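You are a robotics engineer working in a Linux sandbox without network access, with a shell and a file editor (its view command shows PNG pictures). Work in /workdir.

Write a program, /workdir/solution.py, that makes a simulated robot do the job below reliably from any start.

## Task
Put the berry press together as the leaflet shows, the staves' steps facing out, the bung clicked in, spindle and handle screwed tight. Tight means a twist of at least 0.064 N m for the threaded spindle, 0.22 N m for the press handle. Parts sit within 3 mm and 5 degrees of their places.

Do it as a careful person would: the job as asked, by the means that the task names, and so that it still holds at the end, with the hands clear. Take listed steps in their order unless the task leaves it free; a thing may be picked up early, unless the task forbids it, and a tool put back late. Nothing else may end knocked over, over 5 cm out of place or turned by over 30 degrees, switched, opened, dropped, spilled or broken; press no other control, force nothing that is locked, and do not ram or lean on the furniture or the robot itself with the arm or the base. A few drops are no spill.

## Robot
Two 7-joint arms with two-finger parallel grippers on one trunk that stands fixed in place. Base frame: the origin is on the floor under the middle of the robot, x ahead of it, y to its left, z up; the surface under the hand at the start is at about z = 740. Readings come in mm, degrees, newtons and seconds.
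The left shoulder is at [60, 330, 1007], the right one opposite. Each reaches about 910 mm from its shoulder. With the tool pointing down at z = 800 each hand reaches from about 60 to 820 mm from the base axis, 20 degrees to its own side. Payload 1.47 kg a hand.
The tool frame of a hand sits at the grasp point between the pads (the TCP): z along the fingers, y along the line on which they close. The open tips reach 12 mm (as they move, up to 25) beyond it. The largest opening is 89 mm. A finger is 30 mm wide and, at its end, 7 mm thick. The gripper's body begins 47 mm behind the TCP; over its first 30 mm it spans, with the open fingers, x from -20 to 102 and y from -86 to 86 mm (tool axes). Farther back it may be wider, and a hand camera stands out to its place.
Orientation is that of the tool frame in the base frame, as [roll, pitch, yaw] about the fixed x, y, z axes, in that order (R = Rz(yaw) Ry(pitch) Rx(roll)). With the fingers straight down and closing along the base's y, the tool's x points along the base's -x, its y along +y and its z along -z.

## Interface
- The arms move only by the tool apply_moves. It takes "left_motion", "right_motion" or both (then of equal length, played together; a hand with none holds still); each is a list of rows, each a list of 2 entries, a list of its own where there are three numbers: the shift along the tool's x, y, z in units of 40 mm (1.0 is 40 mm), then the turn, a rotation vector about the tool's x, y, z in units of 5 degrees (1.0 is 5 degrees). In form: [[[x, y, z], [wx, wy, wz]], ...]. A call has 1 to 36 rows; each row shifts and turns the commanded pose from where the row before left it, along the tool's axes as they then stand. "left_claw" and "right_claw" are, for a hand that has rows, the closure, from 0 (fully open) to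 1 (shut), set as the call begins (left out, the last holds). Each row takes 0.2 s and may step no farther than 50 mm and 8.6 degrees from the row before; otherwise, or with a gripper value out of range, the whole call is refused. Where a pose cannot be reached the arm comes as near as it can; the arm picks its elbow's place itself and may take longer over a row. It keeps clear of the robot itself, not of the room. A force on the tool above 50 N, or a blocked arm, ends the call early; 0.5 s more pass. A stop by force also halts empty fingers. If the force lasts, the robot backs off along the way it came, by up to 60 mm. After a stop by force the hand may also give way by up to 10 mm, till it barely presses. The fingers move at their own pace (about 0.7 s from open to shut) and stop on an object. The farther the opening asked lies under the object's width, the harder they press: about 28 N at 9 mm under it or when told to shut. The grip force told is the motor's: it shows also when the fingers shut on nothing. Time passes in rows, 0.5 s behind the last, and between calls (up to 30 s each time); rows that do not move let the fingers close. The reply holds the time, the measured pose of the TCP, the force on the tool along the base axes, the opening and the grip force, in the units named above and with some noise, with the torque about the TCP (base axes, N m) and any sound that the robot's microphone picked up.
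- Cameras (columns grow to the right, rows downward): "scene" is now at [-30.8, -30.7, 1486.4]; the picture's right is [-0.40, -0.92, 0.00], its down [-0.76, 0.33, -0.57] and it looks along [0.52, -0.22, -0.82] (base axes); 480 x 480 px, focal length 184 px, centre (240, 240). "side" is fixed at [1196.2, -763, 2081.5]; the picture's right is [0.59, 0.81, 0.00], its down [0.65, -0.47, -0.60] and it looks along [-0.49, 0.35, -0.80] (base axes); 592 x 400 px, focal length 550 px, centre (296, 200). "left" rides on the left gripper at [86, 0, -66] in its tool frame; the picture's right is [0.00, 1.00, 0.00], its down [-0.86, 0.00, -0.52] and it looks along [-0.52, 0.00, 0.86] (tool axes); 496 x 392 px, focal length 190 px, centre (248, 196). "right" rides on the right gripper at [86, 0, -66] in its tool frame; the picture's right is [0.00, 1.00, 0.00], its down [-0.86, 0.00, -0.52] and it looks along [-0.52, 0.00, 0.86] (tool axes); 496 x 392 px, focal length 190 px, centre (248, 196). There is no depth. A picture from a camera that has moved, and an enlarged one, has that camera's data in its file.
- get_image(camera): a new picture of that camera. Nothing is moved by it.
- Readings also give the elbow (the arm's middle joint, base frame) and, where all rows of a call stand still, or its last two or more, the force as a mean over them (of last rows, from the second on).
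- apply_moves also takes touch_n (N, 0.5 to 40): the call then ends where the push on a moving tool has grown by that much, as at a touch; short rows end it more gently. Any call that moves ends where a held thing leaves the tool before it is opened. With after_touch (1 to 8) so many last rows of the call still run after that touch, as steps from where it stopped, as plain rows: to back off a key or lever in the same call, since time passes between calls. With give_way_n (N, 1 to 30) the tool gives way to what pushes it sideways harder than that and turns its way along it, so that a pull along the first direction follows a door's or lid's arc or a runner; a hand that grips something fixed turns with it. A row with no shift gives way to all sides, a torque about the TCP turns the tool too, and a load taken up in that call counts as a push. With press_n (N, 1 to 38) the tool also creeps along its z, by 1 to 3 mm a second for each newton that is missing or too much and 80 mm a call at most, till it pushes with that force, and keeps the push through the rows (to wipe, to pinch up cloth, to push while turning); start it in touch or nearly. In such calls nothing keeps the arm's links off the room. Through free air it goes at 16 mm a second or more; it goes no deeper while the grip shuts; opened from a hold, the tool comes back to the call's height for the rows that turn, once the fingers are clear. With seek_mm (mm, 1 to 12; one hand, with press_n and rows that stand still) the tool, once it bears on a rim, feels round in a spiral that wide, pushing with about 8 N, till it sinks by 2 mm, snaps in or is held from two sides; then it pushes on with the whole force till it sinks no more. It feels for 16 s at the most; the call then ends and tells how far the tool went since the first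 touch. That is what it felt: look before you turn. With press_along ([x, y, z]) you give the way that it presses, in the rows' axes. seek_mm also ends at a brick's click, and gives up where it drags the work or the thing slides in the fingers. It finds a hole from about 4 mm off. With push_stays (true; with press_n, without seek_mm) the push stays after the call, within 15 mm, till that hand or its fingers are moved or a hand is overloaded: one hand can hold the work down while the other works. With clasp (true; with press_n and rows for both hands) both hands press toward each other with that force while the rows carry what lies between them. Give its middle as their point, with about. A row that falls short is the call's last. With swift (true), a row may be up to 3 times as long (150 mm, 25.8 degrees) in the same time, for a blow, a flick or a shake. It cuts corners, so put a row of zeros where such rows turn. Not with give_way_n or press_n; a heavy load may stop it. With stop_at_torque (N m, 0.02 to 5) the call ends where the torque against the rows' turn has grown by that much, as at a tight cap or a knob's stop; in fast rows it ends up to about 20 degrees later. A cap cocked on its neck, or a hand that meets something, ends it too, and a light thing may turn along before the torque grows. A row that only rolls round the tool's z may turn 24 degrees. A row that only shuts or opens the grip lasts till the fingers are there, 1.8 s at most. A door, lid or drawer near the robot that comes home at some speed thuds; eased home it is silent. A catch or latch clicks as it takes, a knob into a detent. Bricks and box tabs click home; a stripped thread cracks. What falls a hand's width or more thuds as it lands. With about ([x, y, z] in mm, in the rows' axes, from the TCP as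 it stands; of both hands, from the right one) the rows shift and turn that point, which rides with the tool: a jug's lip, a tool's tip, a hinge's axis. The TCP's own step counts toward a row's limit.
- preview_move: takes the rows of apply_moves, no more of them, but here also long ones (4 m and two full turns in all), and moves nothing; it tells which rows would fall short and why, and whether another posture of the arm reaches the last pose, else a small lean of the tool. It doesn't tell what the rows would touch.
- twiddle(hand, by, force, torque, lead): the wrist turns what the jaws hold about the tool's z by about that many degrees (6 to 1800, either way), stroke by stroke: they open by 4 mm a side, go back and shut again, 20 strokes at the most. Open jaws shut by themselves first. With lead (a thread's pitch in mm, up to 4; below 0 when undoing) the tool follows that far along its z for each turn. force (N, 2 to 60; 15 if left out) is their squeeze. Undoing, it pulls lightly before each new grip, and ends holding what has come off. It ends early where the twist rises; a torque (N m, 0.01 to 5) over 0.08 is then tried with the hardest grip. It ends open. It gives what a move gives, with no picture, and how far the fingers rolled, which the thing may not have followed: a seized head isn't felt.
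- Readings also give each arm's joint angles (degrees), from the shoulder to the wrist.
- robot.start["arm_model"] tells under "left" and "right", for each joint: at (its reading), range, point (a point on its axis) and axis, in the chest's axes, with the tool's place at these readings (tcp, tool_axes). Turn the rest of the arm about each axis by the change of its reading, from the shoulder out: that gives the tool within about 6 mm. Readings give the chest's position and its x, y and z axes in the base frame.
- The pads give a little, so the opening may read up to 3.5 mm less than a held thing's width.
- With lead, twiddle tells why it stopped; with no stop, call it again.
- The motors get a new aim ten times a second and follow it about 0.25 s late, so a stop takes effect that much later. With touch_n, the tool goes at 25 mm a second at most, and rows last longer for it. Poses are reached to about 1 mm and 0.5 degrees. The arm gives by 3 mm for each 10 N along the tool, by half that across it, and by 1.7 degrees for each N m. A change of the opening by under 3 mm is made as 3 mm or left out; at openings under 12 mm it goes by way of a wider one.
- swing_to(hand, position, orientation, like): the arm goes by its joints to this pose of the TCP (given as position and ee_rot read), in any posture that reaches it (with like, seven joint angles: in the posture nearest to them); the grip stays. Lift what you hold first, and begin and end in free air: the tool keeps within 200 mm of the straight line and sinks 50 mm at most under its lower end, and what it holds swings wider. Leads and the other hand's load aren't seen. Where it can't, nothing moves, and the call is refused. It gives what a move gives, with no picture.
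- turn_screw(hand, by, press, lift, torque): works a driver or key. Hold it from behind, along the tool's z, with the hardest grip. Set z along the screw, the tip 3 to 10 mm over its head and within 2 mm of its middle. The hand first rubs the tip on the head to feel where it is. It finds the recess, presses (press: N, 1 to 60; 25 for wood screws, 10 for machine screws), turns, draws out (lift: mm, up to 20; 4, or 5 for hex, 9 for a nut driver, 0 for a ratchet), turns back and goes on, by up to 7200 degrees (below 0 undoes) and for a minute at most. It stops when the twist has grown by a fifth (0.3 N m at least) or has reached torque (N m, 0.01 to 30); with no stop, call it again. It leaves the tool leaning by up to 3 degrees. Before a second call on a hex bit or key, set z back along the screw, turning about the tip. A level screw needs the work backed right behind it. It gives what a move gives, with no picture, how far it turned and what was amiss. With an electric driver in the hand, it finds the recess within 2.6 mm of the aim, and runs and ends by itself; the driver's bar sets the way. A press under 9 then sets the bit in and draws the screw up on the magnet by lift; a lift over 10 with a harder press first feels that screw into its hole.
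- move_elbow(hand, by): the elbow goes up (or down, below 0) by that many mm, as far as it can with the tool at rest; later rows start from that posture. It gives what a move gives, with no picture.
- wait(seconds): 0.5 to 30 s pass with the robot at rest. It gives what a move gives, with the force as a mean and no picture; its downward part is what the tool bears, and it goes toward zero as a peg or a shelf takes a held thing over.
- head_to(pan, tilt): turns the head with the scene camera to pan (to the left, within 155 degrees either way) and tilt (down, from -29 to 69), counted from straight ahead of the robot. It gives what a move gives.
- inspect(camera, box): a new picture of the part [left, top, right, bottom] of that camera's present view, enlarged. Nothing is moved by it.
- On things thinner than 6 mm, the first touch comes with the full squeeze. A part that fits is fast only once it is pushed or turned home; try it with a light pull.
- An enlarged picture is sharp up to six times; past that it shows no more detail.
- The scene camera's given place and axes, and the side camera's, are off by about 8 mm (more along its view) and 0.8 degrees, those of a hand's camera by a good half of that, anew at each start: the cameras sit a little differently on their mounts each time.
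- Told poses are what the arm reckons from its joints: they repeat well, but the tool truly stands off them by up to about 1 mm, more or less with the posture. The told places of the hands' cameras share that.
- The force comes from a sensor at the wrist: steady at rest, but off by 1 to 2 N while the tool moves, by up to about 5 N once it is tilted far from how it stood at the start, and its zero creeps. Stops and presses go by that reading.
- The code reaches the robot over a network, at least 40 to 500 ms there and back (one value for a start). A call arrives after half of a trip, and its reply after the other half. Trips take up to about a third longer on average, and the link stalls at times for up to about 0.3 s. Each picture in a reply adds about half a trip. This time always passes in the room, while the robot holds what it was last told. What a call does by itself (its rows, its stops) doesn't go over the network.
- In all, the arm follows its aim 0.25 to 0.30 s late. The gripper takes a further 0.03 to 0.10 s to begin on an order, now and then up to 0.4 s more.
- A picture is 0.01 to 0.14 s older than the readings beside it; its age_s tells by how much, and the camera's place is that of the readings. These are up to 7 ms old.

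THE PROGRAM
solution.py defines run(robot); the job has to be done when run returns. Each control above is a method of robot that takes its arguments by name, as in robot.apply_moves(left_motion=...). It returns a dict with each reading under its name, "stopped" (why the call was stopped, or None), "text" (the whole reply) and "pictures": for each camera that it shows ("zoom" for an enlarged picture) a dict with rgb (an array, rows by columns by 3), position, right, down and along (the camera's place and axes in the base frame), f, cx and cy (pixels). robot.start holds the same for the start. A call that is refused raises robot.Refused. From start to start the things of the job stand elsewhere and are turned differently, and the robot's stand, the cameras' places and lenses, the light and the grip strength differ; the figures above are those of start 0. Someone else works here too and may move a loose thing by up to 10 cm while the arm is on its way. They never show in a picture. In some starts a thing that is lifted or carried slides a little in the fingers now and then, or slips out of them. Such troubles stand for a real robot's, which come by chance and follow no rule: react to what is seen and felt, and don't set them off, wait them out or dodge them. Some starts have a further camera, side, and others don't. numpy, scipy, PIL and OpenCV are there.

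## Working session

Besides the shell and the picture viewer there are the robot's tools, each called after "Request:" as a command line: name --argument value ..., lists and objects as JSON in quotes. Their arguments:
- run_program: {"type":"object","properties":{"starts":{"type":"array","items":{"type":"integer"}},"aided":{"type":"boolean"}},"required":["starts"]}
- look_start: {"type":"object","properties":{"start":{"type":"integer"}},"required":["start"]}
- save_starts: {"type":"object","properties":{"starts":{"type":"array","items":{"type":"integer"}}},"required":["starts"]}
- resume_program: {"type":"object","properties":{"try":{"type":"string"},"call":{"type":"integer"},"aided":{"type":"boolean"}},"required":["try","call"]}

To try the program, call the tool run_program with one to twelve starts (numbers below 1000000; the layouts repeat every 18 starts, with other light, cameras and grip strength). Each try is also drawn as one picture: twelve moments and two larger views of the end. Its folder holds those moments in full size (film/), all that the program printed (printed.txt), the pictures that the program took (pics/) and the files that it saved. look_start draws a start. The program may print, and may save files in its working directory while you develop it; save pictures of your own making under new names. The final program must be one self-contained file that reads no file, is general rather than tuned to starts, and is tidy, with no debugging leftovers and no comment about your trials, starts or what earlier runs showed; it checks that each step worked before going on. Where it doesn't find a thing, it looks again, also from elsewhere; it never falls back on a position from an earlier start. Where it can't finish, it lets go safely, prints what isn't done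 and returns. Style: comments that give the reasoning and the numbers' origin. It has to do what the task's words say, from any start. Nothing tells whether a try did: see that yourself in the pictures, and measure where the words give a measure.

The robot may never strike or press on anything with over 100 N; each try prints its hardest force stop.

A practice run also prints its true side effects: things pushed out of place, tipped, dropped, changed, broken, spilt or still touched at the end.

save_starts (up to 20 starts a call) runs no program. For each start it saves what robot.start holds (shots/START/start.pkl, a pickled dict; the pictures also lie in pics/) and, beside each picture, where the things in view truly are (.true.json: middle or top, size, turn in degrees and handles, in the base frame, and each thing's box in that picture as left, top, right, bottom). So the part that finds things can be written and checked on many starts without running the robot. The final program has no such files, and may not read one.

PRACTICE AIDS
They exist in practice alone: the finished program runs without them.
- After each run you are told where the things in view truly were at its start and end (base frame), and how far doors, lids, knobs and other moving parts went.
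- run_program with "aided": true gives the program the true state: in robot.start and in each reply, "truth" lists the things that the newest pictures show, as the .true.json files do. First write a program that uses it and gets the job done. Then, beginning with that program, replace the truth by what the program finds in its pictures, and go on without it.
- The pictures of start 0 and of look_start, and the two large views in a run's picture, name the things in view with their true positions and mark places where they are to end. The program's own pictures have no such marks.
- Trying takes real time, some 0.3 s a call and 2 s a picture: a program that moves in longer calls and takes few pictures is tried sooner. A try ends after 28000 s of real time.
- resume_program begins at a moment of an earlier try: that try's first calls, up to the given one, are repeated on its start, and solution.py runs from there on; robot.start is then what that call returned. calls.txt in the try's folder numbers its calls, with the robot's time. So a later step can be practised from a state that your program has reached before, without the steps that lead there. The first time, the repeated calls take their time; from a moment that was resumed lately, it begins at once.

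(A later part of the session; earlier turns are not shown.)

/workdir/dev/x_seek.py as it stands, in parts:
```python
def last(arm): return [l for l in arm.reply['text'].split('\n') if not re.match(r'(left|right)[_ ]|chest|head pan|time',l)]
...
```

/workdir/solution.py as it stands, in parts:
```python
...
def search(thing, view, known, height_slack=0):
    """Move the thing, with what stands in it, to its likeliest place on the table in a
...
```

Request:
run_program --starts '[264,265,266,267,268,269,270,271,272,273,274,275]'

```text
start 264: the program ran to its end; ended at 1935 s after 1141 calls; force stops 0; side effects: none; picture: runs/050_start264/film.png
truly, at the start (base frame, mm): oak stave middle [601.0, 229.0, 798.0], turned 170.0 degrees; oak stave middle [592.0, 176.0, 798.0], turned 170.0 degrees; oak stave middle [582.0, 123.0, 798.0], turned 170.0 degrees; oak stave middle [572.0, 70.0, 798.0], turned 170.0 degrees; oak stave middle [562.0, 16.0, 798.0], turned 170.0 degrees; oak stave middle [651.0, 220.0, 798.0], turned 170.0 degrees; oak stave middle [641.0, 167.0, 798.0], turned 170.0 degrees; oak stave middle [631.0, 114.0, 798.0], turned 170.0 degrees; oak stave middle [621.0, 60.0, 798.0], turned 170.0 degrees; oak stave middle [612.0, 7.0, 798.0], turned 170.0 degrees; steel hoop middle [787.0, -523.0, 748.0], turned -101.0 degrees; pressing plate middle [382.0, -439.0, 757.0], turned -73.0 degrees; spacer block middle [384.0, 95.0, 757.0], turned 108.0 degrees; spacer block middle [497.0, 145.0, 757.0], turned 103.0 degrees; iron pressure washer middle [682.0, -348.0, 745.0], turned 177.0 degrees; threaded spindle middle [589.0, -593.0, 801.0], turned -54.0 degrees
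truly, at the end (base frame, mm): oak stave middle [524.0, -157.0, 812.0], turned 126.0 degrees; oak stave middle [587.0, -157.0, 812.0], turned 54.0 degrees; oak stave middle [606.0, -216.0, 812.0], turned -19.0 degrees; oak stave middle [555.0, -254.0, 812.0], turned -90.0 degrees; oak stave middle [504.0, -217.0, 812.0], turned -162.0 degrees; oak stave middle [504.0, -183.0, 812.0], turned 162.0 degrees; oak stave middle [555.0, -147.0, 812.0], turned 90.0 degrees; oak stave middle [605.0, -184.0, 812.0], turned 18.0 degrees; oak stave middle [587.0, -244.0, 812.0], turned -54.0 degrees; oak stave middle [523.0, -244.0, 812.0], turned -126.0 degrees; steel hoop middle [555.0, -200.0, 848.0], turned 90.0 degrees; pressing plate middle [554.0, -200.0, 777.0], turned 90.0 degrees; spacer block middle [555.0, -200.0, 811.0], turned 0.0 degrees; spacer block middle [555.0, -200.0, 845.0], turned 91.0 degrees; iron pressure washer middle [554.0, -201.0, 867.0], turned -68.0 degrees; threaded spindle middle [555.0, -200.0, 838.0], turned 49.0 degrees
Setback in fitting the bung: the bung has slipped out of the fingers.
Setback in fitting stave 9: the stave has slipped out of the fingers.
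The press is together.

start 265: the program ran to its end; ended at 1899 s after 1059 calls; force stops 0; side effects: none; picture: runs/050_start265/film.png
truly, at the start (base frame, mm): oak stave middle [419.0, 235.0, 798.0], turned -173.0 degrees; oak stave middle [426.0, 182.0, 798.0], turned -173.0 degrees; oak stave middle [433.0, 128.0, 798.0], turned -173.0 degrees; oak stave middle [440.0, 74.0, 798.0], turned -173.0 degrees; oak stave middle [447.0, 21.0, 798.0], turned -173.0 degrees; oak stave middle [469.0, 242.0, 798.0], turned -173.0 degrees; oak stave middle [476.0, 188.0, 798.0], turned -173.0 degrees; oak stave middle [483.0, 134.0, 798.0], turned -173.0 degrees; oak stave middle [490.0, 81.0, 798.0], turned -173.0 degrees; oak stave middle [497.0, 27.0, 798.0], turned -173.0 degrees; steel hoop middle [543.0, -433.0, 748.0], turned -103.0 degrees; pressing plate middle [403.0, -361.0, 757.0], turned -7.0 degrees; spacer block middle [274.0, 75.0, 757.0], turned -133.0 degrees; spacer block middle [278.0, -271.0, 757.0], turned 5.0 degrees; iron pressure washer middle [309.0, -504.0, 745.0], turned 13.0 degrees; threaded spindle middle [377.0, -577.0, 801.0], turned -91.0 degrees
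truly, at the end (base frame, mm): oak stave middle [423.0, -157.0, 812.0], turned 126.0 degrees; oak stave middle [487.0, -157.0, 812.0], turned 54.0 degrees; oak stave middle [487.0, -243.0, 812.0], turned -54.0 degrees; oak stave middle [424.0, -243.0, 812.0], turned -126.0 degrees; oak stave middle [404.0, -217.0, 812.0], turned -162.0 degrees; oak stave middle [404.0, -183.0, 812.0], turned 162.0 degrees; oak stave middle [455.0, -147.0, 812.0], turned 90.0 degrees; oak stave middle [506.0, -183.0, 812.0], turned 18.0 degrees; oak stave middle [506.0, -216.0, 812.0], turned -18.0 degrees; oak stave middle [455.0, -254.0, 812.0], turned -90.0 degrees; steel hoop middle [456.0, -200.0, 848.0], turned -90.0 degrees; pressing plate middle [456.0, -200.0, 777.0], turned 90.0 degrees; spacer block middle [455.0, -200.0, 845.0], turned -89.0 degrees; spacer block middle [454.0, -199.0, 811.0], turned 0.0 degrees; iron pressure washer middle [456.0, -199.0, 867.0], turned 137.0 degrees; threaded spindle middle [455.0, -200.0, 838.0], turned 22.0 degrees
Setback in fitting the bung: the fingers did not get the bung.
Setback in fitting the bung: the bung lies otherwise than it seemed.
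Setback in fitting the plate: the plate has slipped out of the fingers.
Setback in fitting the lower block: the block has slipped out of the fingers.
Setback in fitting the handle: the handle has slipped out of the fingers.
The press is together.

start 266: the program ran to its end; ended at 2148 s after 1156 calls; force stops 0; side effects: none; picture: runs/050_start266/film.png
truly, at the start (base frame, mm): oak stave middle [533.0, 220.0, 798.0], turned 173.0 degrees; oak stave middle [527.0, 166.0, 798.0], turned 173.0 degrees; oak stave middle [520.0, 113.0, 798.0], turned 173.0 degrees; oak stave middle [514.0, 59.0, 798.0], turned 173.0 degrees; oak stave middle [508.0, 6.0, 798.0], turned 173.0 degrees; oak stave middle [583.0, 214.0, 798.0], turned 173.0 degrees; oak stave middle [577.0, 161.0, 798.0], turned 173.0 degrees; oak stave middle [570.0, 107.0, 798.0], turned 173.0 degrees; oak stave middle [564.0, 53.0, 798.0], turned 173.0 degrees; oak stave middle [557.0, 0.0, 798.0], turned 173.0 degrees; steel hoop middle [544.0, -424.0, 748.0], turned -101.0 degrees; pressing plate middle [374.0, -406.0, 757.0], turned -92.0 degrees; spacer block middle [295.0, 167.0, 757.0], turned -14.0 degrees; spacer block middle [423.0, 15.0, 757.0], turned 70.0 degrees; iron pressure washer middle [339.0, -535.0, 745.0], turned -112.0 degrees; threaded spindle middle [507.0, -624.0, 801.0], turned -94.0 degrees
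truly, at the end (base frame, mm): oak stave middle [425.0, -156.0, 813.0], turned 127.0 degrees; oak stave middle [487.0, -157.0, 812.0], turned 54.0 degrees; oak stave middle [506.0, -216.0, 812.0], turned -18.0 degrees; oak stave middle [455.0, -254.0, 812.0], turned -90.0 degrees; oak stave middle [404.0, -217.0, 812.0], turned -162.0 degrees; oak stave middle [404.0, -184.0, 812.0], turned 162.0 degrees; oak stave middle [455.0, -147.0, 812.0], turned 91.0 degrees; oak stave middle [506.0, -183.0, 812.0], turned 18.0 degrees; oak stave middle [486.0, -243.0, 812.0], turned -54.0 degrees; oak stave middle [424.0, -243.0, 812.0], turned -126.0 degrees; steel hoop middle [455.0, -199.0, 849.0], turned 90.0 degrees; pressing plate middle [456.0, -200.0, 777.0], turned 90.0 degrees; spacer block middle [454.0, -201.0, 845.0], turned 91.0 degrees; spacer block middle [454.0, -201.0, 811.0], turned -1.0 degrees; iron pressure washer middle [455.0, -201.0, 867.0], turned 23.0 degrees; threaded spindle middle [455.0, -200.0, 838.0], turned 27.0 degrees
Setback in fitting the bung: the bung has slipped out of the fingers.
Setback in fitting the bung: the bung had to be moved into the open.
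Setback in fitting the bung: the left arm fell short of its aim.
Setback in fitting the bung: the left arm fell short of its aim.
The press is together.

start 267: the program ran to its end; ended at 1931 s after 1114 calls; force stops 0; side effects: none; picture: runs/050_start267/film.png
truly, at the start (base frame, mm): oak stave middle [619.0, 284.0, 798.0], turned 168.0 degrees; oak stave middle [608.0, 231.0, 798.0], turned 168.0 degrees; oak stave middle [598.0, 178.0, 798.0], turned 168.0 degrees; oak stave middle [587.0, 125.0, 798.0], turned 168.0 degrees; oak stave middle [576.0, 72.0, 798.0], turned 168.0 degrees; oak stave middle [668.0, 274.0, 798.0], turned 168.0 degrees; oak stave middle [657.0, 221.0, 798.0], turned 168.0 degrees; oak stave middle [647.0, 168.0, 798.0], turned 168.0 degrees; oak stave middle [636.0, 115.0, 798.0], turned 168.0 degrees; oak stave middle [625.0, 62.0, 798.0], turned 168.0 degrees; steel hoop middle [599.0, -339.0, 748.0], turned 112.0 degrees; pressing plate middle [392.0, -337.0, 757.0], turned -33.0 degrees; spacer block middle [654.0, 397.0, 757.0], turned -102.0 degrees; spacer block middle [469.0, 288.0, 757.0], turned -1.0 degrees; iron pressure washer middle [431.0, -512.0, 745.0], turned -164.0 degrees; threaded spindle middle [617.0, -508.0, 801.0], turned -117.0 degrees
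truly, at the end (base frame, mm): oak stave middle [523.0, -57.0, 812.0], turned 126.0 degrees; oak stave middle [587.0, -57.0, 812.0], turned 54.0 degrees; oak stave middle [606.0, -116.0, 812.0], turned -18.0 degrees; oak stave middle [555.0, -153.0, 812.0], turned -90.0 degrees; oak stave middle [504.0, -116.0, 812.0], turned -162.0 degrees; oak stave middle [504.0, -84.0, 812.0], turned 162.0 degrees; oak stave middle [555.0, -46.0, 812.0], turned 90.0 degrees; oak stave middle [606.0, -84.0, 812.0], turned 18.0 degrees; oak stave middle [587.0, -143.0, 812.0], turned -54.0 degrees; oak stave middle [523.0, -143.0, 812.0], turned -126.0 degrees; steel hoop middle [556.0, -100.0, 848.0], turned -90.0 degrees; pressing plate middle [556.0, -100.0, 777.0], turned 90.0 degrees; spacer block middle [556.0, -100.0, 845.0], turned -89.0 degrees; spacer block middle [555.0, -100.0, 811.0], turned 0.0 degrees; iron pressure washer middle [555.0, -101.0, 867.0], turned -52.0 degrees; threaded spindle middle [555.0, -100.0, 838.0], turned -9.0 degrees
Setback in fitting the plate: the fingers did not get the plate.
The press is together.

start 268: the program ran to its end; ended at 1873 s after 993 calls; force stops 0; side effects: none; picture: runs/050_start268/film.png
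truly, at the start (base frame, mm): oak stave middle [535.0, 228.0, 798.0], turned 175.0 degrees; oak stave middle [530.0, 175.0, 798.0], turned 175.0 degrees; oak stave middle [525.0, 121.0, 798.0], turned 175.0 degrees; oak stave middle [520.0, 67.0, 798.0], turned 175.0 degrees; oak stave middle [516.0, 13.0, 798.0], turned 175.0 degrees; oak stave middle [585.0, 224.0, 798.0], turned 175.0 degrees; oak stave middle [580.0, 170.0, 798.0], turned 175.0 degrees; oak stave middle [575.0, 116.0, 798.0], turned 175.0 degrees; oak stave middle [570.0, 63.0, 798.0], turned 175.0 degrees; oak stave middle [565.0, 9.0, 798.0], turned 175.0 degrees; steel hoop middle [506.0, -421.0, 748.0], turned -106.0 degrees; pressing plate middle [285.0, -375.0, 757.0], turned -86.0 degrees; spacer block middle [370.0, 59.0, 757.0], turned 176.0 degrees; spacer block middle [331.0, 159.0, 757.0], turned 99.0 degrees; iron pressure washer middle [415.0, -593.0, 745.0], turned 32.0 degrees; threaded spindle middle [299.0, -472.0, 801.0], turned -67.0 degrees
truly, at the end (base frame, mm): oak stave middle [423.0, -157.0, 812.0], turned 126.0 degrees; oak stave middle [487.0, -157.0, 812.0], turned 54.0 degrees; oak stave middle [506.0, -216.0, 812.0], turned -18.0 degrees; oak stave middle [424.0, -243.0, 812.0], turned -126.0 degrees; oak stave middle [404.0, -217.0, 812.0], turned -162.0 degrees; oak stave middle [404.0, -183.0, 812.0], turned 162.0 degrees; oak stave middle [455.0, -146.0, 812.0], turned 90.0 degrees; oak stave middle [506.0, -183.0, 812.0], turned 18.0 degrees; oak stave middle [487.0, -243.0, 812.0], turned -54.0 degrees; oak stave middle [455.0, -253.0, 813.0], turned -91.0 degrees; steel hoop middle [456.0, -200.0, 849.0], turned -90.0 degrees; pressing plate middle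 [455.0, -199.0, 777.0], turned -90.0 degrees; spacer block middle [455.0, -201.0, 811.0], turned 179.0 degrees; spacer block middle [456.0, -200.0, 845.0], turned 91.0 degrees; iron pressure washer middle [455.0, -199.0, 867.0], turned 157.0 degrees; threaded spindle middle [455.0, -200.0, 838.0], turned 54.0 degrees
The press is together.

start 269: the program ran to its end; ended at 2264 s after 1286 calls; force stops 0; side effects: none; picture: runs/050_start269/film.png
truly, at the start (base frame, mm): oak stave middle [468.0, 199.0, 798.0], turned 174.0 degrees; oak stave middle [462.0, 146.0, 798.0], turned 174.0 degrees; oak stave middle [456.0, 92.0, 798.0], turned 174.0 degrees; oak stave middle [450.0, 38.0, 798.0], turned 174.0 degrees; oak stave middle [444.0, -15.0, 798.0], turned 174.0 degrees; oak stave middle [518.0, 194.0, 798.0], turned 174.0 degrees; oak stave middle [512.0, 140.0, 798.0], turned 174.0 degrees; oak stave middle [506.0, 87.0, 798.0], turned 174.0 degrees; oak stave middle [500.0, 33.0, 798.0], turned 174.0 degrees; oak stave middle [494.0, -21.0, 798.0], turned 174.0 degrees; steel hoop middle [665.0, -482.0, 748.0], turned -68.0 degrees; pressing plate middle [316.0, -397.0, 757.0], turned -136.0 degrees; spacer block middle [276.0, 164.0, 757.0], turned -63.0 degrees; spacer block middle [468.0, 277.0, 757.0], turned 2.0 degrees; iron pressure washer middle [428.0, -446.0, 745.0], turned 75.0 degrees; threaded spindle middle [472.0, -561.0, 801.0], turned -86.0 degrees
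truly, at the end (base frame, mm): oak stave middle [424.0, -157.0, 812.0], turned 127.0 degrees; oak stave middle [487.0, -157.0, 812.0], turned 54.0 degrees; oak stave middle [506.0, -216.0, 812.0], turned -18.0 degrees; oak stave middle [455.0, -253.0, 812.0], turned -90.0 degrees; oak stave middle [404.0, -217.0, 812.0], turned -162.0 degrees; oak stave middle [404.0, -183.0, 812.0], turned 162.0 degrees; oak stave middle [455.0, -146.0, 812.0], turned 91.0 degrees; oak stave middle [506.0, -183.0, 812.0], turned 19.0 degrees; oak stave middle [486.0, -243.0, 812.0], turned -54.0 degrees; oak stave middle [423.0, -243.0, 812.0], turned -126.0 degrees; steel hoop middle [456.0, -200.0, 848.0], turned 90.0 degrees; pressing plate middle [455.0, -201.0, 777.0], turned -90.0 degrees; spacer block middle [454.0, -201.0, 811.0], turned -180.0 degrees; spacer block middle [455.0, -200.0, 845.0], turned 91.0 degrees; iron pressure washer middle [454.0, -199.0, 867.0], turned -169.0 degrees; threaded spindle middle [455.0, -200.0, 838.0], turned 32.0 degrees
Setback in fitting the bung: the left arm fell short of its aim.
Setback in fitting the bung: the bung lies otherwise than it seemed.
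Setback in fitting the bung: the bung has slipped out of the fingers.
Setback in fitting stave 1: stave 1 would not enter its seat.
Setback in fitting the upper block: the block has slipped out of the fingers.
The press is together.

start 270: the program ran to its end; ended at 1745 s after 952 calls; force stops 0; side effects: none; picture: runs/050_start270/film.png
truly, at the start (base frame, mm): oak stave middle [495.0, 138.0, 798.0], turned 180.0 degrees; oak stave middle [495.0, 84.0, 798.0], turned 180.0 degrees; oak stave middle [495.0, 30.0, 798.0], turned 180.0 degrees; oak stave middle [495.0, -24.0, 798.0], turned 180.0 degrees; oak stave middle [495.0, -78.0, 798.0], turned 180.0 degrees; oak stave middle [545.0, 138.0, 798.0], turned 180.0 degrees; oak stave middle [545.0, 84.0, 798.0], turned 180.0 degrees; oak stave middle [545.0, 30.0, 798.0], turned 180.0 degrees; oak stave middle [545.0, -24.0, 798.0], turned 180.0 degrees; oak stave middle [545.0, -78.0, 798.0], turned 180.0 degrees; steel hoop middle [601.0, -513.0, 748.0], turned 4.0 degrees; pressing plate middle [309.0, -425.0, 757.0], turned -85.0 degrees; spacer block middle [388.0, -16.0, 757.0], turned -5.0 degrees; spacer block middle [669.0, 149.0, 757.0], turned 147.0 degrees; iron pressure washer middle [401.0, -401.0, 745.0], turned 76.0 degrees; threaded spindle middle [384.0, -549.0, 801.0], turned -76.0 degrees
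truly, at the end (base frame, mm): oak stave middle [424.0, -207.0, 812.0], turned 126.0 degrees; oak stave middle [506.0, -234.0, 812.0], turned 18.0 degrees; oak stave middle [486.0, -293.0, 812.0], turned -54.0 degrees; oak stave middle [423.0, -294.0, 812.0], turned -126.0 degrees; oak stave middle [404.0, -267.0, 812.0], turned -162.0 degrees; oak stave middle [404.0, -233.0, 812.0], turned 162.0 degrees; oak stave middle [455.0, -197.0, 813.0], turned 90.0 degrees; oak stave middle [487.0, -207.0, 812.0], turned 54.0 degrees; oak stave middle [506.0, -267.0, 812.0], turned -18.0 degrees; oak stave middle [455.0, -304.0, 812.0], turned -90.0 degrees; steel hoop middle [455.0, -250.0, 849.0], turned 91.0 degrees; pressing plate middle [455.0, -251.0, 777.0], turned 90.0 degrees; spacer block middle [455.0, -250.0, 811.0], turned 0.0 degrees; spacer block middle [455.0, -251.0, 845.0], turned 91.0 degrees; iron pressure washer middle [456.0, -249.0, 867.0], turned -80.0 degrees; threaded spindle middle [455.0, -250.0, 838.0], turned 31.0 degrees
Setback in fitting the bung: the bung is not where it was.
The press is together.

start 271: the program ran to its end; ended at 1554 s after 878 calls; force stops 0; side effects: none; picture: runs/050_start271/film.png
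truly, at the start (base frame, mm): oak stave middle [391.0, 158.0, 798.0], turned 174.0 degrees; oak stave middle [384.0, 104.0, 798.0], turned 174.0 degrees; oak stave middle [378.0, 51.0, 798.0], turned 174.0 degrees; oak stave middle [372.0, -3.0, 798.0], turned 174.0 degrees; oak stave middle [366.0, -57.0, 798.0], turned 174.0 degrees; oak stave middle [440.0, 152.0, 798.0], turned 174.0 degrees; oak stave middle [434.0, 99.0, 798.0], turned 174.0 degrees; oak stave middle [428.0, 45.0, 798.0], turned 174.0 degrees; oak stave middle [422.0, -9.0, 798.0], turned 174.0 degrees; oak stave middle [416.0, -62.0, 798.0], turned 174.0 degrees; steel hoop middle [467.0, -511.0, 748.0], turned 6.0 degrees; pressing plate middle [293.0, -537.0, 757.0], turned 146.0 degrees; spacer block middle [633.0, 118.0, 757.0], turned 19.0 degrees; spacer block middle [268.0, 7.0, 757.0], turned -117.0 degrees; iron pressure washer middle [467.0, -638.0, 745.0], turned 105.0 degrees; threaded spindle middle [379.0, -649.0, 801.0], turned -87.0 degrees
truly, at the end (base frame, mm): oak stave middle [423.0, -207.0, 812.0], turned 126.0 degrees; oak stave middle [486.0, -207.0, 812.0], turned 54.0 degrees; oak stave middle [506.0, -266.0, 812.0], turned -18.0 degrees; oak stave middle [455.0, -303.0, 812.0], turned -90.0 degrees; oak stave middle [404.0, -267.0, 812.0], turned -162.0 degrees; oak stave middle [404.0, -234.0, 812.0], turned 162.0 degrees; oak stave middle [455.0, -198.0, 813.0], turned 90.0 degrees; oak stave middle [506.0, -233.0, 812.0], turned 18.0 degrees; oak stave middle [487.0, -293.0, 812.0], turned -54.0 degrees; oak stave middle [423.0, -293.0, 812.0], turned -126.0 degrees; steel hoop middle [455.0, -250.0, 849.0], turned 91.0 degrees; pressing plate middle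 [455.0, -249.0, 777.0], turned -90.0 degrees; spacer block middle [454.0, -251.0, 845.0], turned 91.0 degrees; spacer block middle [456.0, -251.0, 811.0], turned -180.0 degrees; iron pressure washer middle [455.0, -250.0, 867.0], turned -131.0 degrees; threaded spindle middle [455.0, -250.0, 838.0], turned 29.0 degrees
Setback in fitting the bung: the bung lies otherwise than it seemed.
The press is together.

start 272: the program ran to its end; ended at 1605 s after 890 calls; force stops 0; side effects: none; picture: runs/050_start272/film.png
truly, at the start (base frame, mm): oak stave middle [556.0, 119.0, 798.0], turned -165.0 degrees; oak stave middle [569.0, 67.0, 798.0], turned -165.0 degrees; oak stave middle [583.0, 15.0, 798.0], turned -165.0 degrees; oak stave middle [597.0, -38.0, 798.0], turned -165.0 degrees; oak stave middle [610.0, -90.0, 798.0], turned -165.0 degrees; oak stave middle [604.0, 132.0, 798.0], turned -165.0 degrees; oak stave middle [618.0, 80.0, 798.0], turned -165.0 degrees; oak stave middle [631.0, 27.0, 798.0], turned -165.0 degrees; oak stave middle [645.0, -25.0, 798.0], turned -165.0 degrees; oak stave middle [659.0, -77.0, 798.0], turned -165.0 degrees; steel hoop middle [629.0, -479.0, 748.0], turned -87.0 degrees; pressing plate middle [455.0, -448.0, 757.0], turned 157.0 degrees; spacer block middle [456.0, -28.0, 757.0], turned 29.0 degrees; spacer block middle [616.0, 260.0, 757.0], turned 154.0 degrees; iron pressure washer middle [400.0, -567.0, 745.0], turned -132.0 degrees; threaded spindle middle [548.0, -679.0, 801.0], turned -55.0 degrees
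truly, at the end (base frame, mm): oak stave middle [587.0, -207.0, 812.0], turned 54.0 degrees; oak stave middle [587.0, -293.0, 812.0], turned -54.0 degrees; oak stave middle [555.0, -303.0, 812.0], turned -90.0 degrees; oak stave middle [524.0, -293.0, 812.0], turned -126.0 degrees; oak stave middle [504.0, -267.0, 812.0], turned -162.0 degrees; oak stave middle [504.0, -233.0, 812.0], turned 162.0 degrees; oak stave middle [524.0, -206.0, 812.0], turned 126.0 degrees; oak stave middle [555.0, -197.0, 812.0], turned 91.0 degrees; oak stave middle [606.0, -233.0, 812.0], turned 18.0 degrees; oak stave middle [606.0, -266.0, 812.0], turned -18.0 degrees; steel hoop middle [556.0, -250.0, 849.0], turned 90.0 degrees; pressing plate middle [554.0, -250.0, 777.0], turned -90.0 degrees; spacer block middle [555.0, -251.0, 811.0], turned 0.0 degrees; spacer block middle [555.0, -250.0, 845.0], turned -88.0 degrees; iron pressure washer middle [555.0, -249.0, 867.0], turned -3.0 degrees; threaded spindle middle [555.0, -250.0, 838.0], turned 57.0 degrees
The press is together.

start 273: the program ran to its end; ended at 1946 s after 1076 calls; force stops 0; side effects: none; picture: runs/050_start273/film.png
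truly, at the start (base frame, mm): oak stave middle [544.0, 147.0, 798.0], turned 175.0 degrees; oak stave middle [540.0, 93.0, 798.0], turned 175.0 degrees; oak stave middle [535.0, 39.0, 798.0], turned 175.0 degrees; oak stave middle [531.0, -15.0, 798.0], turned 175.0 degrees; oak stave middle [526.0, -69.0, 798.0], turned 175.0 degrees; oak stave middle [594.0, 143.0, 798.0], turned 175.0 degrees; oak stave middle [590.0, 89.0, 798.0], turned 175.0 degrees; oak stave middle [585.0, 35.0, 798.0], turned 175.0 degrees; oak stave middle [581.0, -19.0, 798.0], turned 175.0 degrees; oak stave middle [576.0, -73.0, 798.0], turned 175.0 degrees; steel hoop middle [561.0, -489.0, 748.0], turned 19.0 degrees; pressing plate middle [324.0, -375.0, 757.0], turned -23.0 degrees; spacer block middle [316.0, 1.0, 757.0], turned 70.0 degrees; spacer block middle [453.0, 82.0, 757.0], turned 124.0 degrees; iron pressure washer middle [331.0, -526.0, 745.0], turned 168.0 degrees; threaded spindle middle [477.0, -685.0, 801.0], turned -108.0 degrees
truly, at the end (base frame, mm): oak stave middle [474.0, -207.0, 812.0], turned 126.0 degrees; oak stave middle [536.0, -207.0, 812.0], turned 54.0 degrees; oak stave middle [536.0, -294.0, 812.0], turned -55.0 degrees; oak stave middle [474.0, -294.0, 812.0], turned -126.0 degrees; oak stave middle [454.0, -267.0, 812.0], turned -162.0 degrees; oak stave middle [454.0, -233.0, 812.0], turned 162.0 degrees; oak stave middle [505.0, -197.0, 812.0], turned 90.0 degrees; oak stave middle [556.0, -234.0, 812.0], turned 18.0 degrees; oak stave middle [555.0, -267.0, 812.0], turned -18.0 degrees; oak stave middle [505.0, -304.0, 812.0], turned -90.0 degrees; steel hoop middle [505.0, -251.0, 849.0], turned 90.0 degrees; pressing plate middle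 [505.0, -251.0, 777.0], turned 90.0 degrees; spacer block middle [505.0, -249.0, 811.0], turned 0.0 degrees; spacer block middle [504.0, -251.0, 845.0], turned 91.0 degrees; iron pressure washer middle [505.0, -250.0, 867.0], turned -68.0 degrees; threaded spindle middle [505.0, -250.0, 838.0], turned 1.0 degrees
Setback in fitting the lower block: the block has slipped out of the fingers.
Setback in fitting the lower block: the block has shifted in the fingers.
Setback in fitting the lower block: the block has slipped out of the fingers.
Setback in fitting the upper block: the block has slipped out of the fingers.
The press is together.

start 274: the program ran to its end; ended at 1907 s after 1117 calls; force stops 0; side effects: none; picture: runs/050_start274/film.png
truly, at the start (base frame, mm): oak stave middle [544.0, 269.0, 798.0], turned -166.0 degrees; oak stave middle [558.0, 217.0, 798.0], turned -166.0 degrees; oak stave middle [571.0, 164.0, 798.0], turned -166.0 degrees; oak stave middle [585.0, 112.0, 798.0], turned -166.0 degrees; oak stave middle [598.0, 60.0, 798.0], turned -166.0 degrees; oak stave middle [592.0, 281.0, 798.0], turned -166.0 degrees; oak stave middle [606.0, 229.0, 798.0], turned -166.0 degrees; oak stave middle [619.0, 177.0, 798.0], turned -166.0 degrees; oak stave middle [633.0, 125.0, 798.0], turned -166.0 degrees; oak stave middle [646.0, 72.0, 798.0], turned -166.0 degrees; steel hoop middle [560.0, -394.0, 748.0], turned -93.0 degrees; pressing plate middle [413.0, -328.0, 757.0], turned 118.0 degrees; spacer block middle [367.0, 59.0, 757.0], turned -175.0 degrees; spacer block middle [647.0, -110.0, 757.0], turned -76.0 degrees; iron pressure washer middle [338.0, -471.0, 745.0], turned -5.0 degrees; threaded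 spindle middle [430.0, -530.0, 801.0], turned -92.0 degrees
truly, at the end (base frame, mm): oak stave middle [505.0, -97.0, 812.0], turned 90.0 degrees; oak stave middle [556.0, -133.0, 812.0], turned 18.0 degrees; oak stave middle [505.0, -203.0, 812.0], turned -90.0 degrees; oak stave middle [474.0, -194.0, 812.0], turned -126.0 degrees; oak stave middle [454.0, -167.0, 812.0], turned -162.0 degrees; oak stave middle [454.0, -133.0, 812.0], turned 162.0 degrees; oak stave middle [474.0, -106.0, 812.0], turned 126.0 degrees; oak stave middle [536.0, -107.0, 812.0], turned 54.0 degrees; oak stave middle [556.0, -166.0, 812.0], turned -18.0 degrees; oak stave middle [537.0, -193.0, 812.0], turned -54.0 degrees; steel hoop middle [505.0, -150.0, 849.0], turned 91.0 degrees; pressing plate middle [504.0, -150.0, 777.0], turned -90.0 degrees; spacer block middle [505.0, -150.0, 811.0], turned -180.0 degrees; spacer block middle [505.0, -150.0, 845.0], turned -89.0 degrees; iron pressure washer middle [505.0, -149.0, 867.0], turned 113.0 degrees; threaded spindle middle [505.0, -150.0, 838.0], turned 17.0 degrees
The press is together.

start 275: the program ran to its end; ended at 1902 s after 992 calls; force stops 0; side effects: none; picture: runs/050_start275/film.png
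truly, at the start (base frame, mm): oak stave middle [545.0, 120.0, 798.0], turned 179.0 degrees; oak stave middle [543.0, 66.0, 798.0], turned 179.0 degrees; oak stave middle [542.0, 12.0, 798.0], turned 179.0 degrees; oak stave middle [541.0, -42.0, 798.0], turned 179.0 degrees; oak stave middle [539.0, -96.0, 798.0], turned 179.0 degrees; oak stave middle [595.0, 119.0, 798.0], turned 179.0 degrees; oak stave middle [593.0, 65.0, 798.0], turned 179.0 degrees; oak stave middle [592.0, 11.0, 798.0], turned 179.0 degrees; oak stave middle [591.0, -43.0, 798.0], turned 179.0 degrees; oak stave middle [589.0, -97.0, 798.0], turned 179.0 degrees; steel hoop middle [564.0, -525.0, 748.0], turned -89.0 degrees; pressing plate middle [402.0, -513.0, 757.0], turned 8.0 degrees; spacer block middle [709.0, 49.0, 757.0], turned -152.0 degrees; spacer block middle [460.0, -86.0, 757.0], turned 116.0 degrees; iron pressure washer middle [310.0, -525.0, 745.0], turned -44.0 degrees; threaded spindle middle [488.0, -712.0, 801.0], turned -59.0 degrees
truly, at the end (base frame, mm): oak stave middle [505.0, -247.0, 812.0], turned 90.0 degrees; oak stave middle [556.0, -283.0, 812.0], turned 18.0 degrees; oak stave middle [536.0, -343.0, 812.0], turned -54.0 degrees; oak stave middle [474.0, -344.0, 812.0], turned -126.0 degrees; oak stave middle [454.0, -317.0, 812.0], turned -162.0 degrees; oak stave middle [454.0, -284.0, 812.0], turned 162.0 degrees; oak stave middle [474.0, -257.0, 812.0], turned 126.0 degrees; oak stave middle [537.0, -257.0, 812.0], turned 54.0 degrees; oak stave middle [556.0, -317.0, 812.0], turned -18.0 degrees; oak stave middle [505.0, -354.0, 812.0], turned -90.0 degrees; steel hoop middle [505.0, -301.0, 848.0], turned 90.0 degrees; pressing plate middle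 [506.0, -301.0, 777.0], turned 90.0 degrees; spacer block middle [505.0, -301.0, 845.0], turned -89.0 degrees; spacer block middle [506.0, -301.0, 811.0], turned 0.0 degrees; iron pressure washer middle [506.0, -301.0, 867.0], turned 83.0 degrees; threaded spindle middle [505.0, -300.0, 838.0], turned 61.0 degrees
Setback in fitting stave 10: the stave has slipped out of the fingers.
The press is together.
```

```bash
cd /workdir; md5sum solution.py dev/final_050.py runs/050_start264/solution.py; cat runs/050*/printed.txt | sed 's/^Setback in [^:]*: //' | sort | uniq -c | sort -rn; grep -c "slipped" runs/050*/printed.txt; python3 - <<'E'
from PIL import Image, ImageDraw
import glob,re
ds=sorted(glob.glob('runs/050*'))
M=Image.new('RGB',(4*400,3*400)); N=Image.new('RGB',(4*440,3*348))
for k,d in enumerate(ds):
    im=Image.open(sorted(glob.glob(d+'/film/*.png'))[-1]).convert('RGB')
    c=im.crop((120,0,520,400)); ImageDraw.Draw(c).text((5,5),d[-3:],fill='yellow'); M.paste(c,(k%4*400,k//4*400))
    p=max(glob.glob(d+'/pics/*.png'),key=lambda f:int(re.search(r'/(\d+)_[a-z]+\.png',f).group(1)))
    c=Image.open(p).convert('RGB').resize((440,348),Image.LANCZOS); ImageDraw.Draw(c).text((5,5),d[-3:],fill='yellow'); N.paste(c,(k%4*440,k//4*348))
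M.save('/tmp/ends.png'); N.save('/tmp/last.png')
E
```

```text
fba9353e5b4fc08f144a4e11ec86789b  solution.py
fba9353e5b4fc08f144a4e11ec86789b  dev/final_050.py
fba9353e5b4fc08f144a4e11ec86789b  runs/050_start264/solution.py
     12 The press is together.
      5 the block has slipped out of the fingers.
      3 the left arm fell short of its aim.
      3 the bung lies otherwise than it seemed.
      3 the bung has slipped out of the fingers.
      2 the stave has slipped out of the fingers.
      1 the plate has slipped out of the fingers.
      1 the handle has slipped out of the fingers.
      1 the fingers did not get the plate.
      1 the fingers did not get the bung.
      1 the bung is not where it was.
      1 the bung had to be moved into the open.
      1 the block has shifted in the fingers.
      1 stave 1 would not enter its seat.
runs/050_start264/printed.txt:2
runs/050_start265/printed.txt:3
runs/050_start266/printed.txt:1
runs/050_start267/printed.txt:0
runs/050_start268/printed.txt:0
runs/050_start269/printed.txt:2
runs/050_start270/printed.txt:0
runs/050_start271/printed.txt:0
runs/050_start272/printed.txt:0
runs/050_start273/printed.txt:3
runs/050_start274/printed.txt:0
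runs/050_start275/printed.txt:1
```

View /tmp/ends.png

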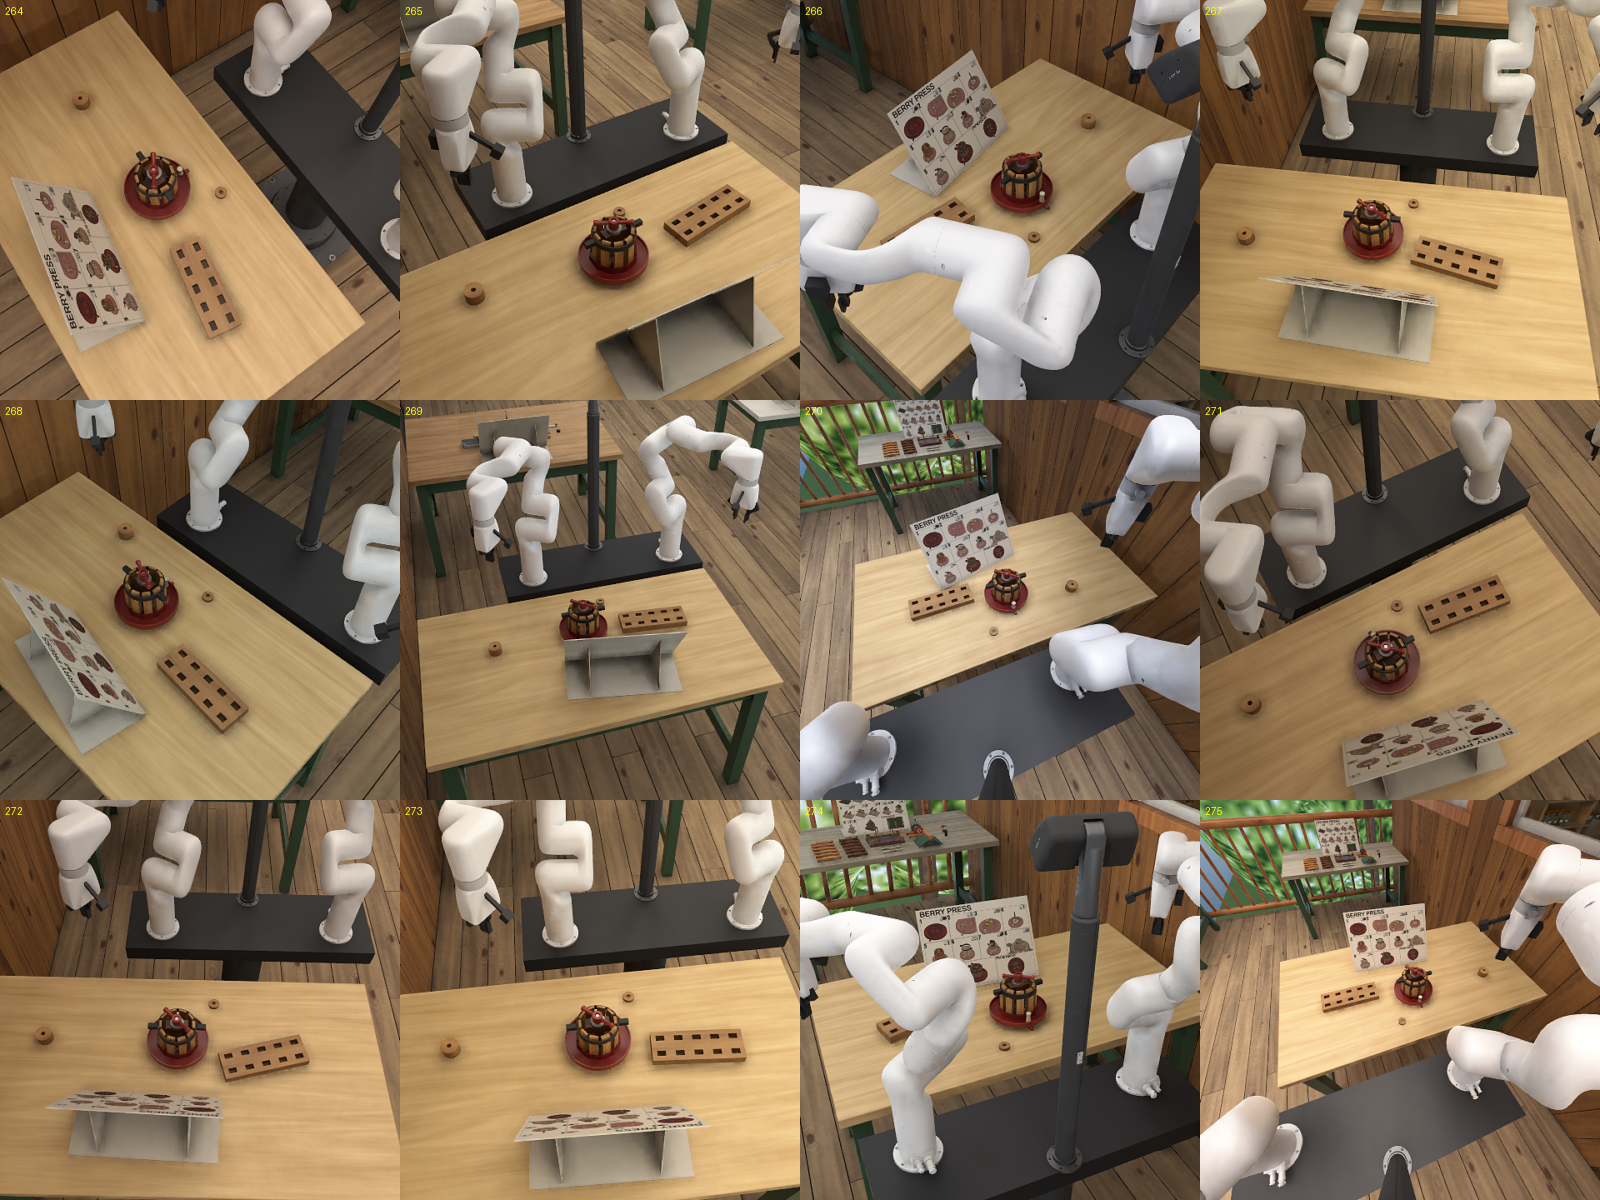

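View /tmp/last.png

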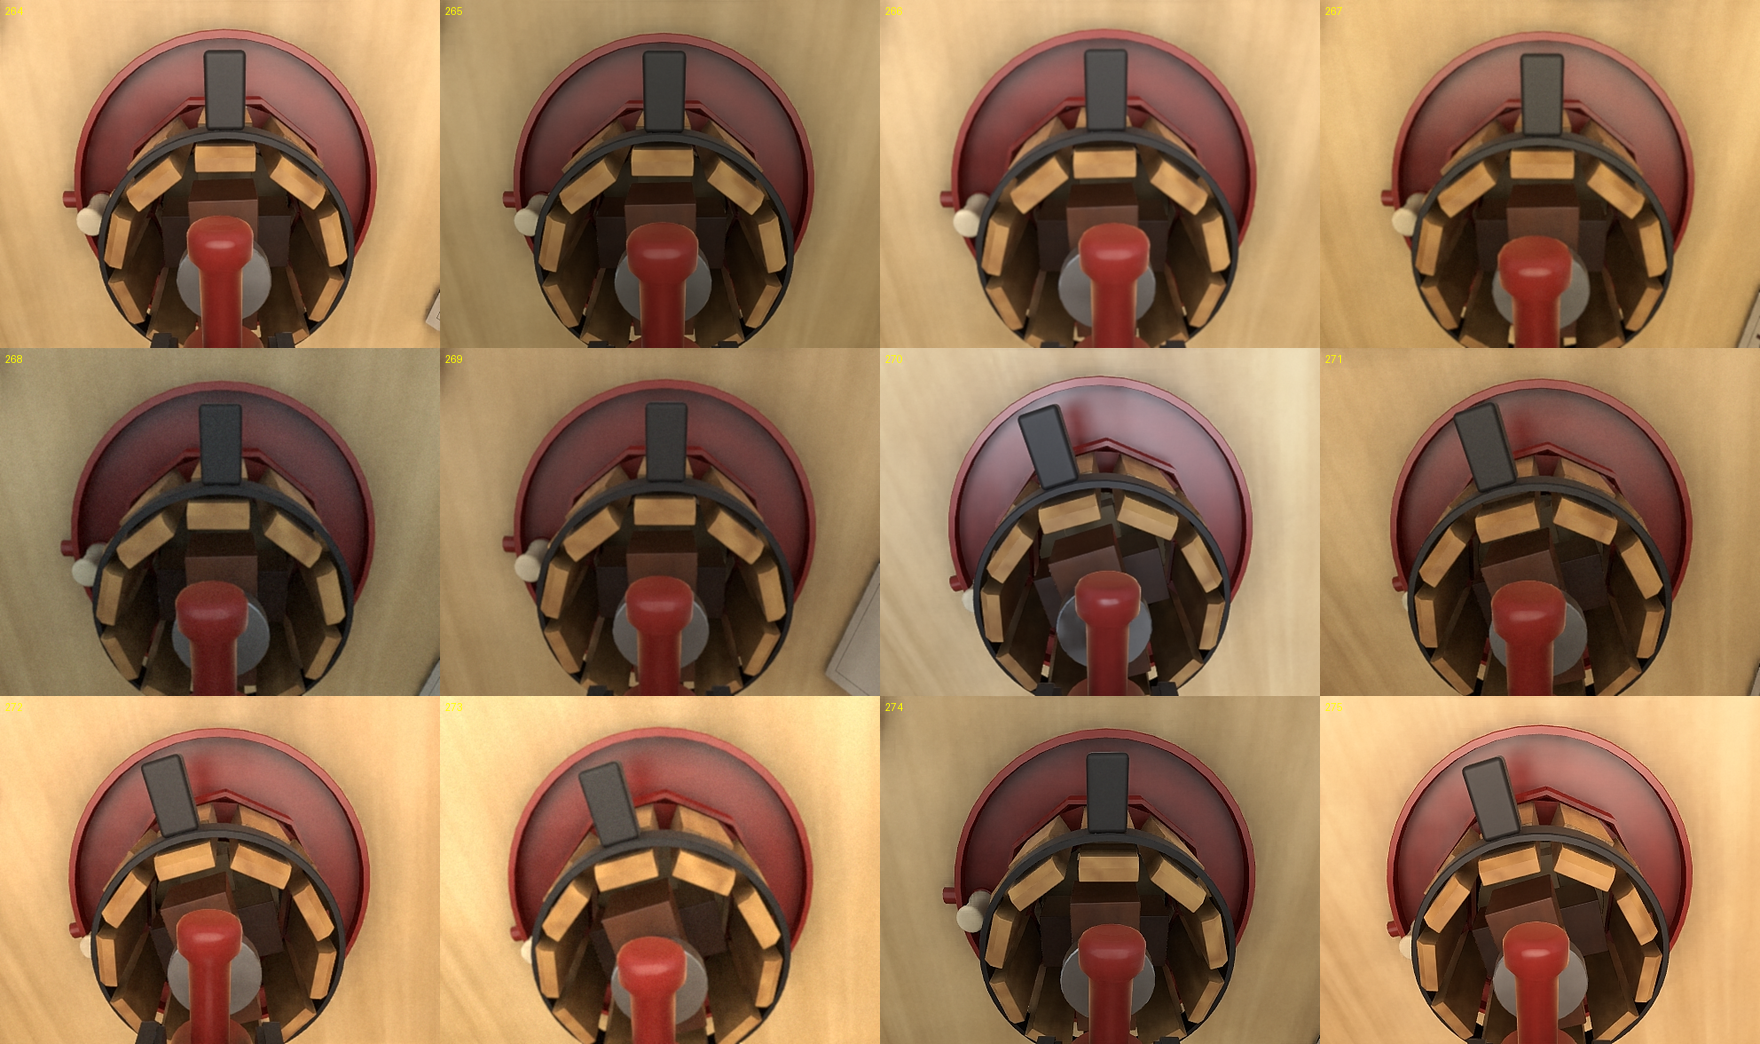

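```bash
cd /workdir; cmp solution.py runs/050_start275/solution.py && echo "solution.py is the file that was tried"
```

```text
solution.py is the file that was tried
```

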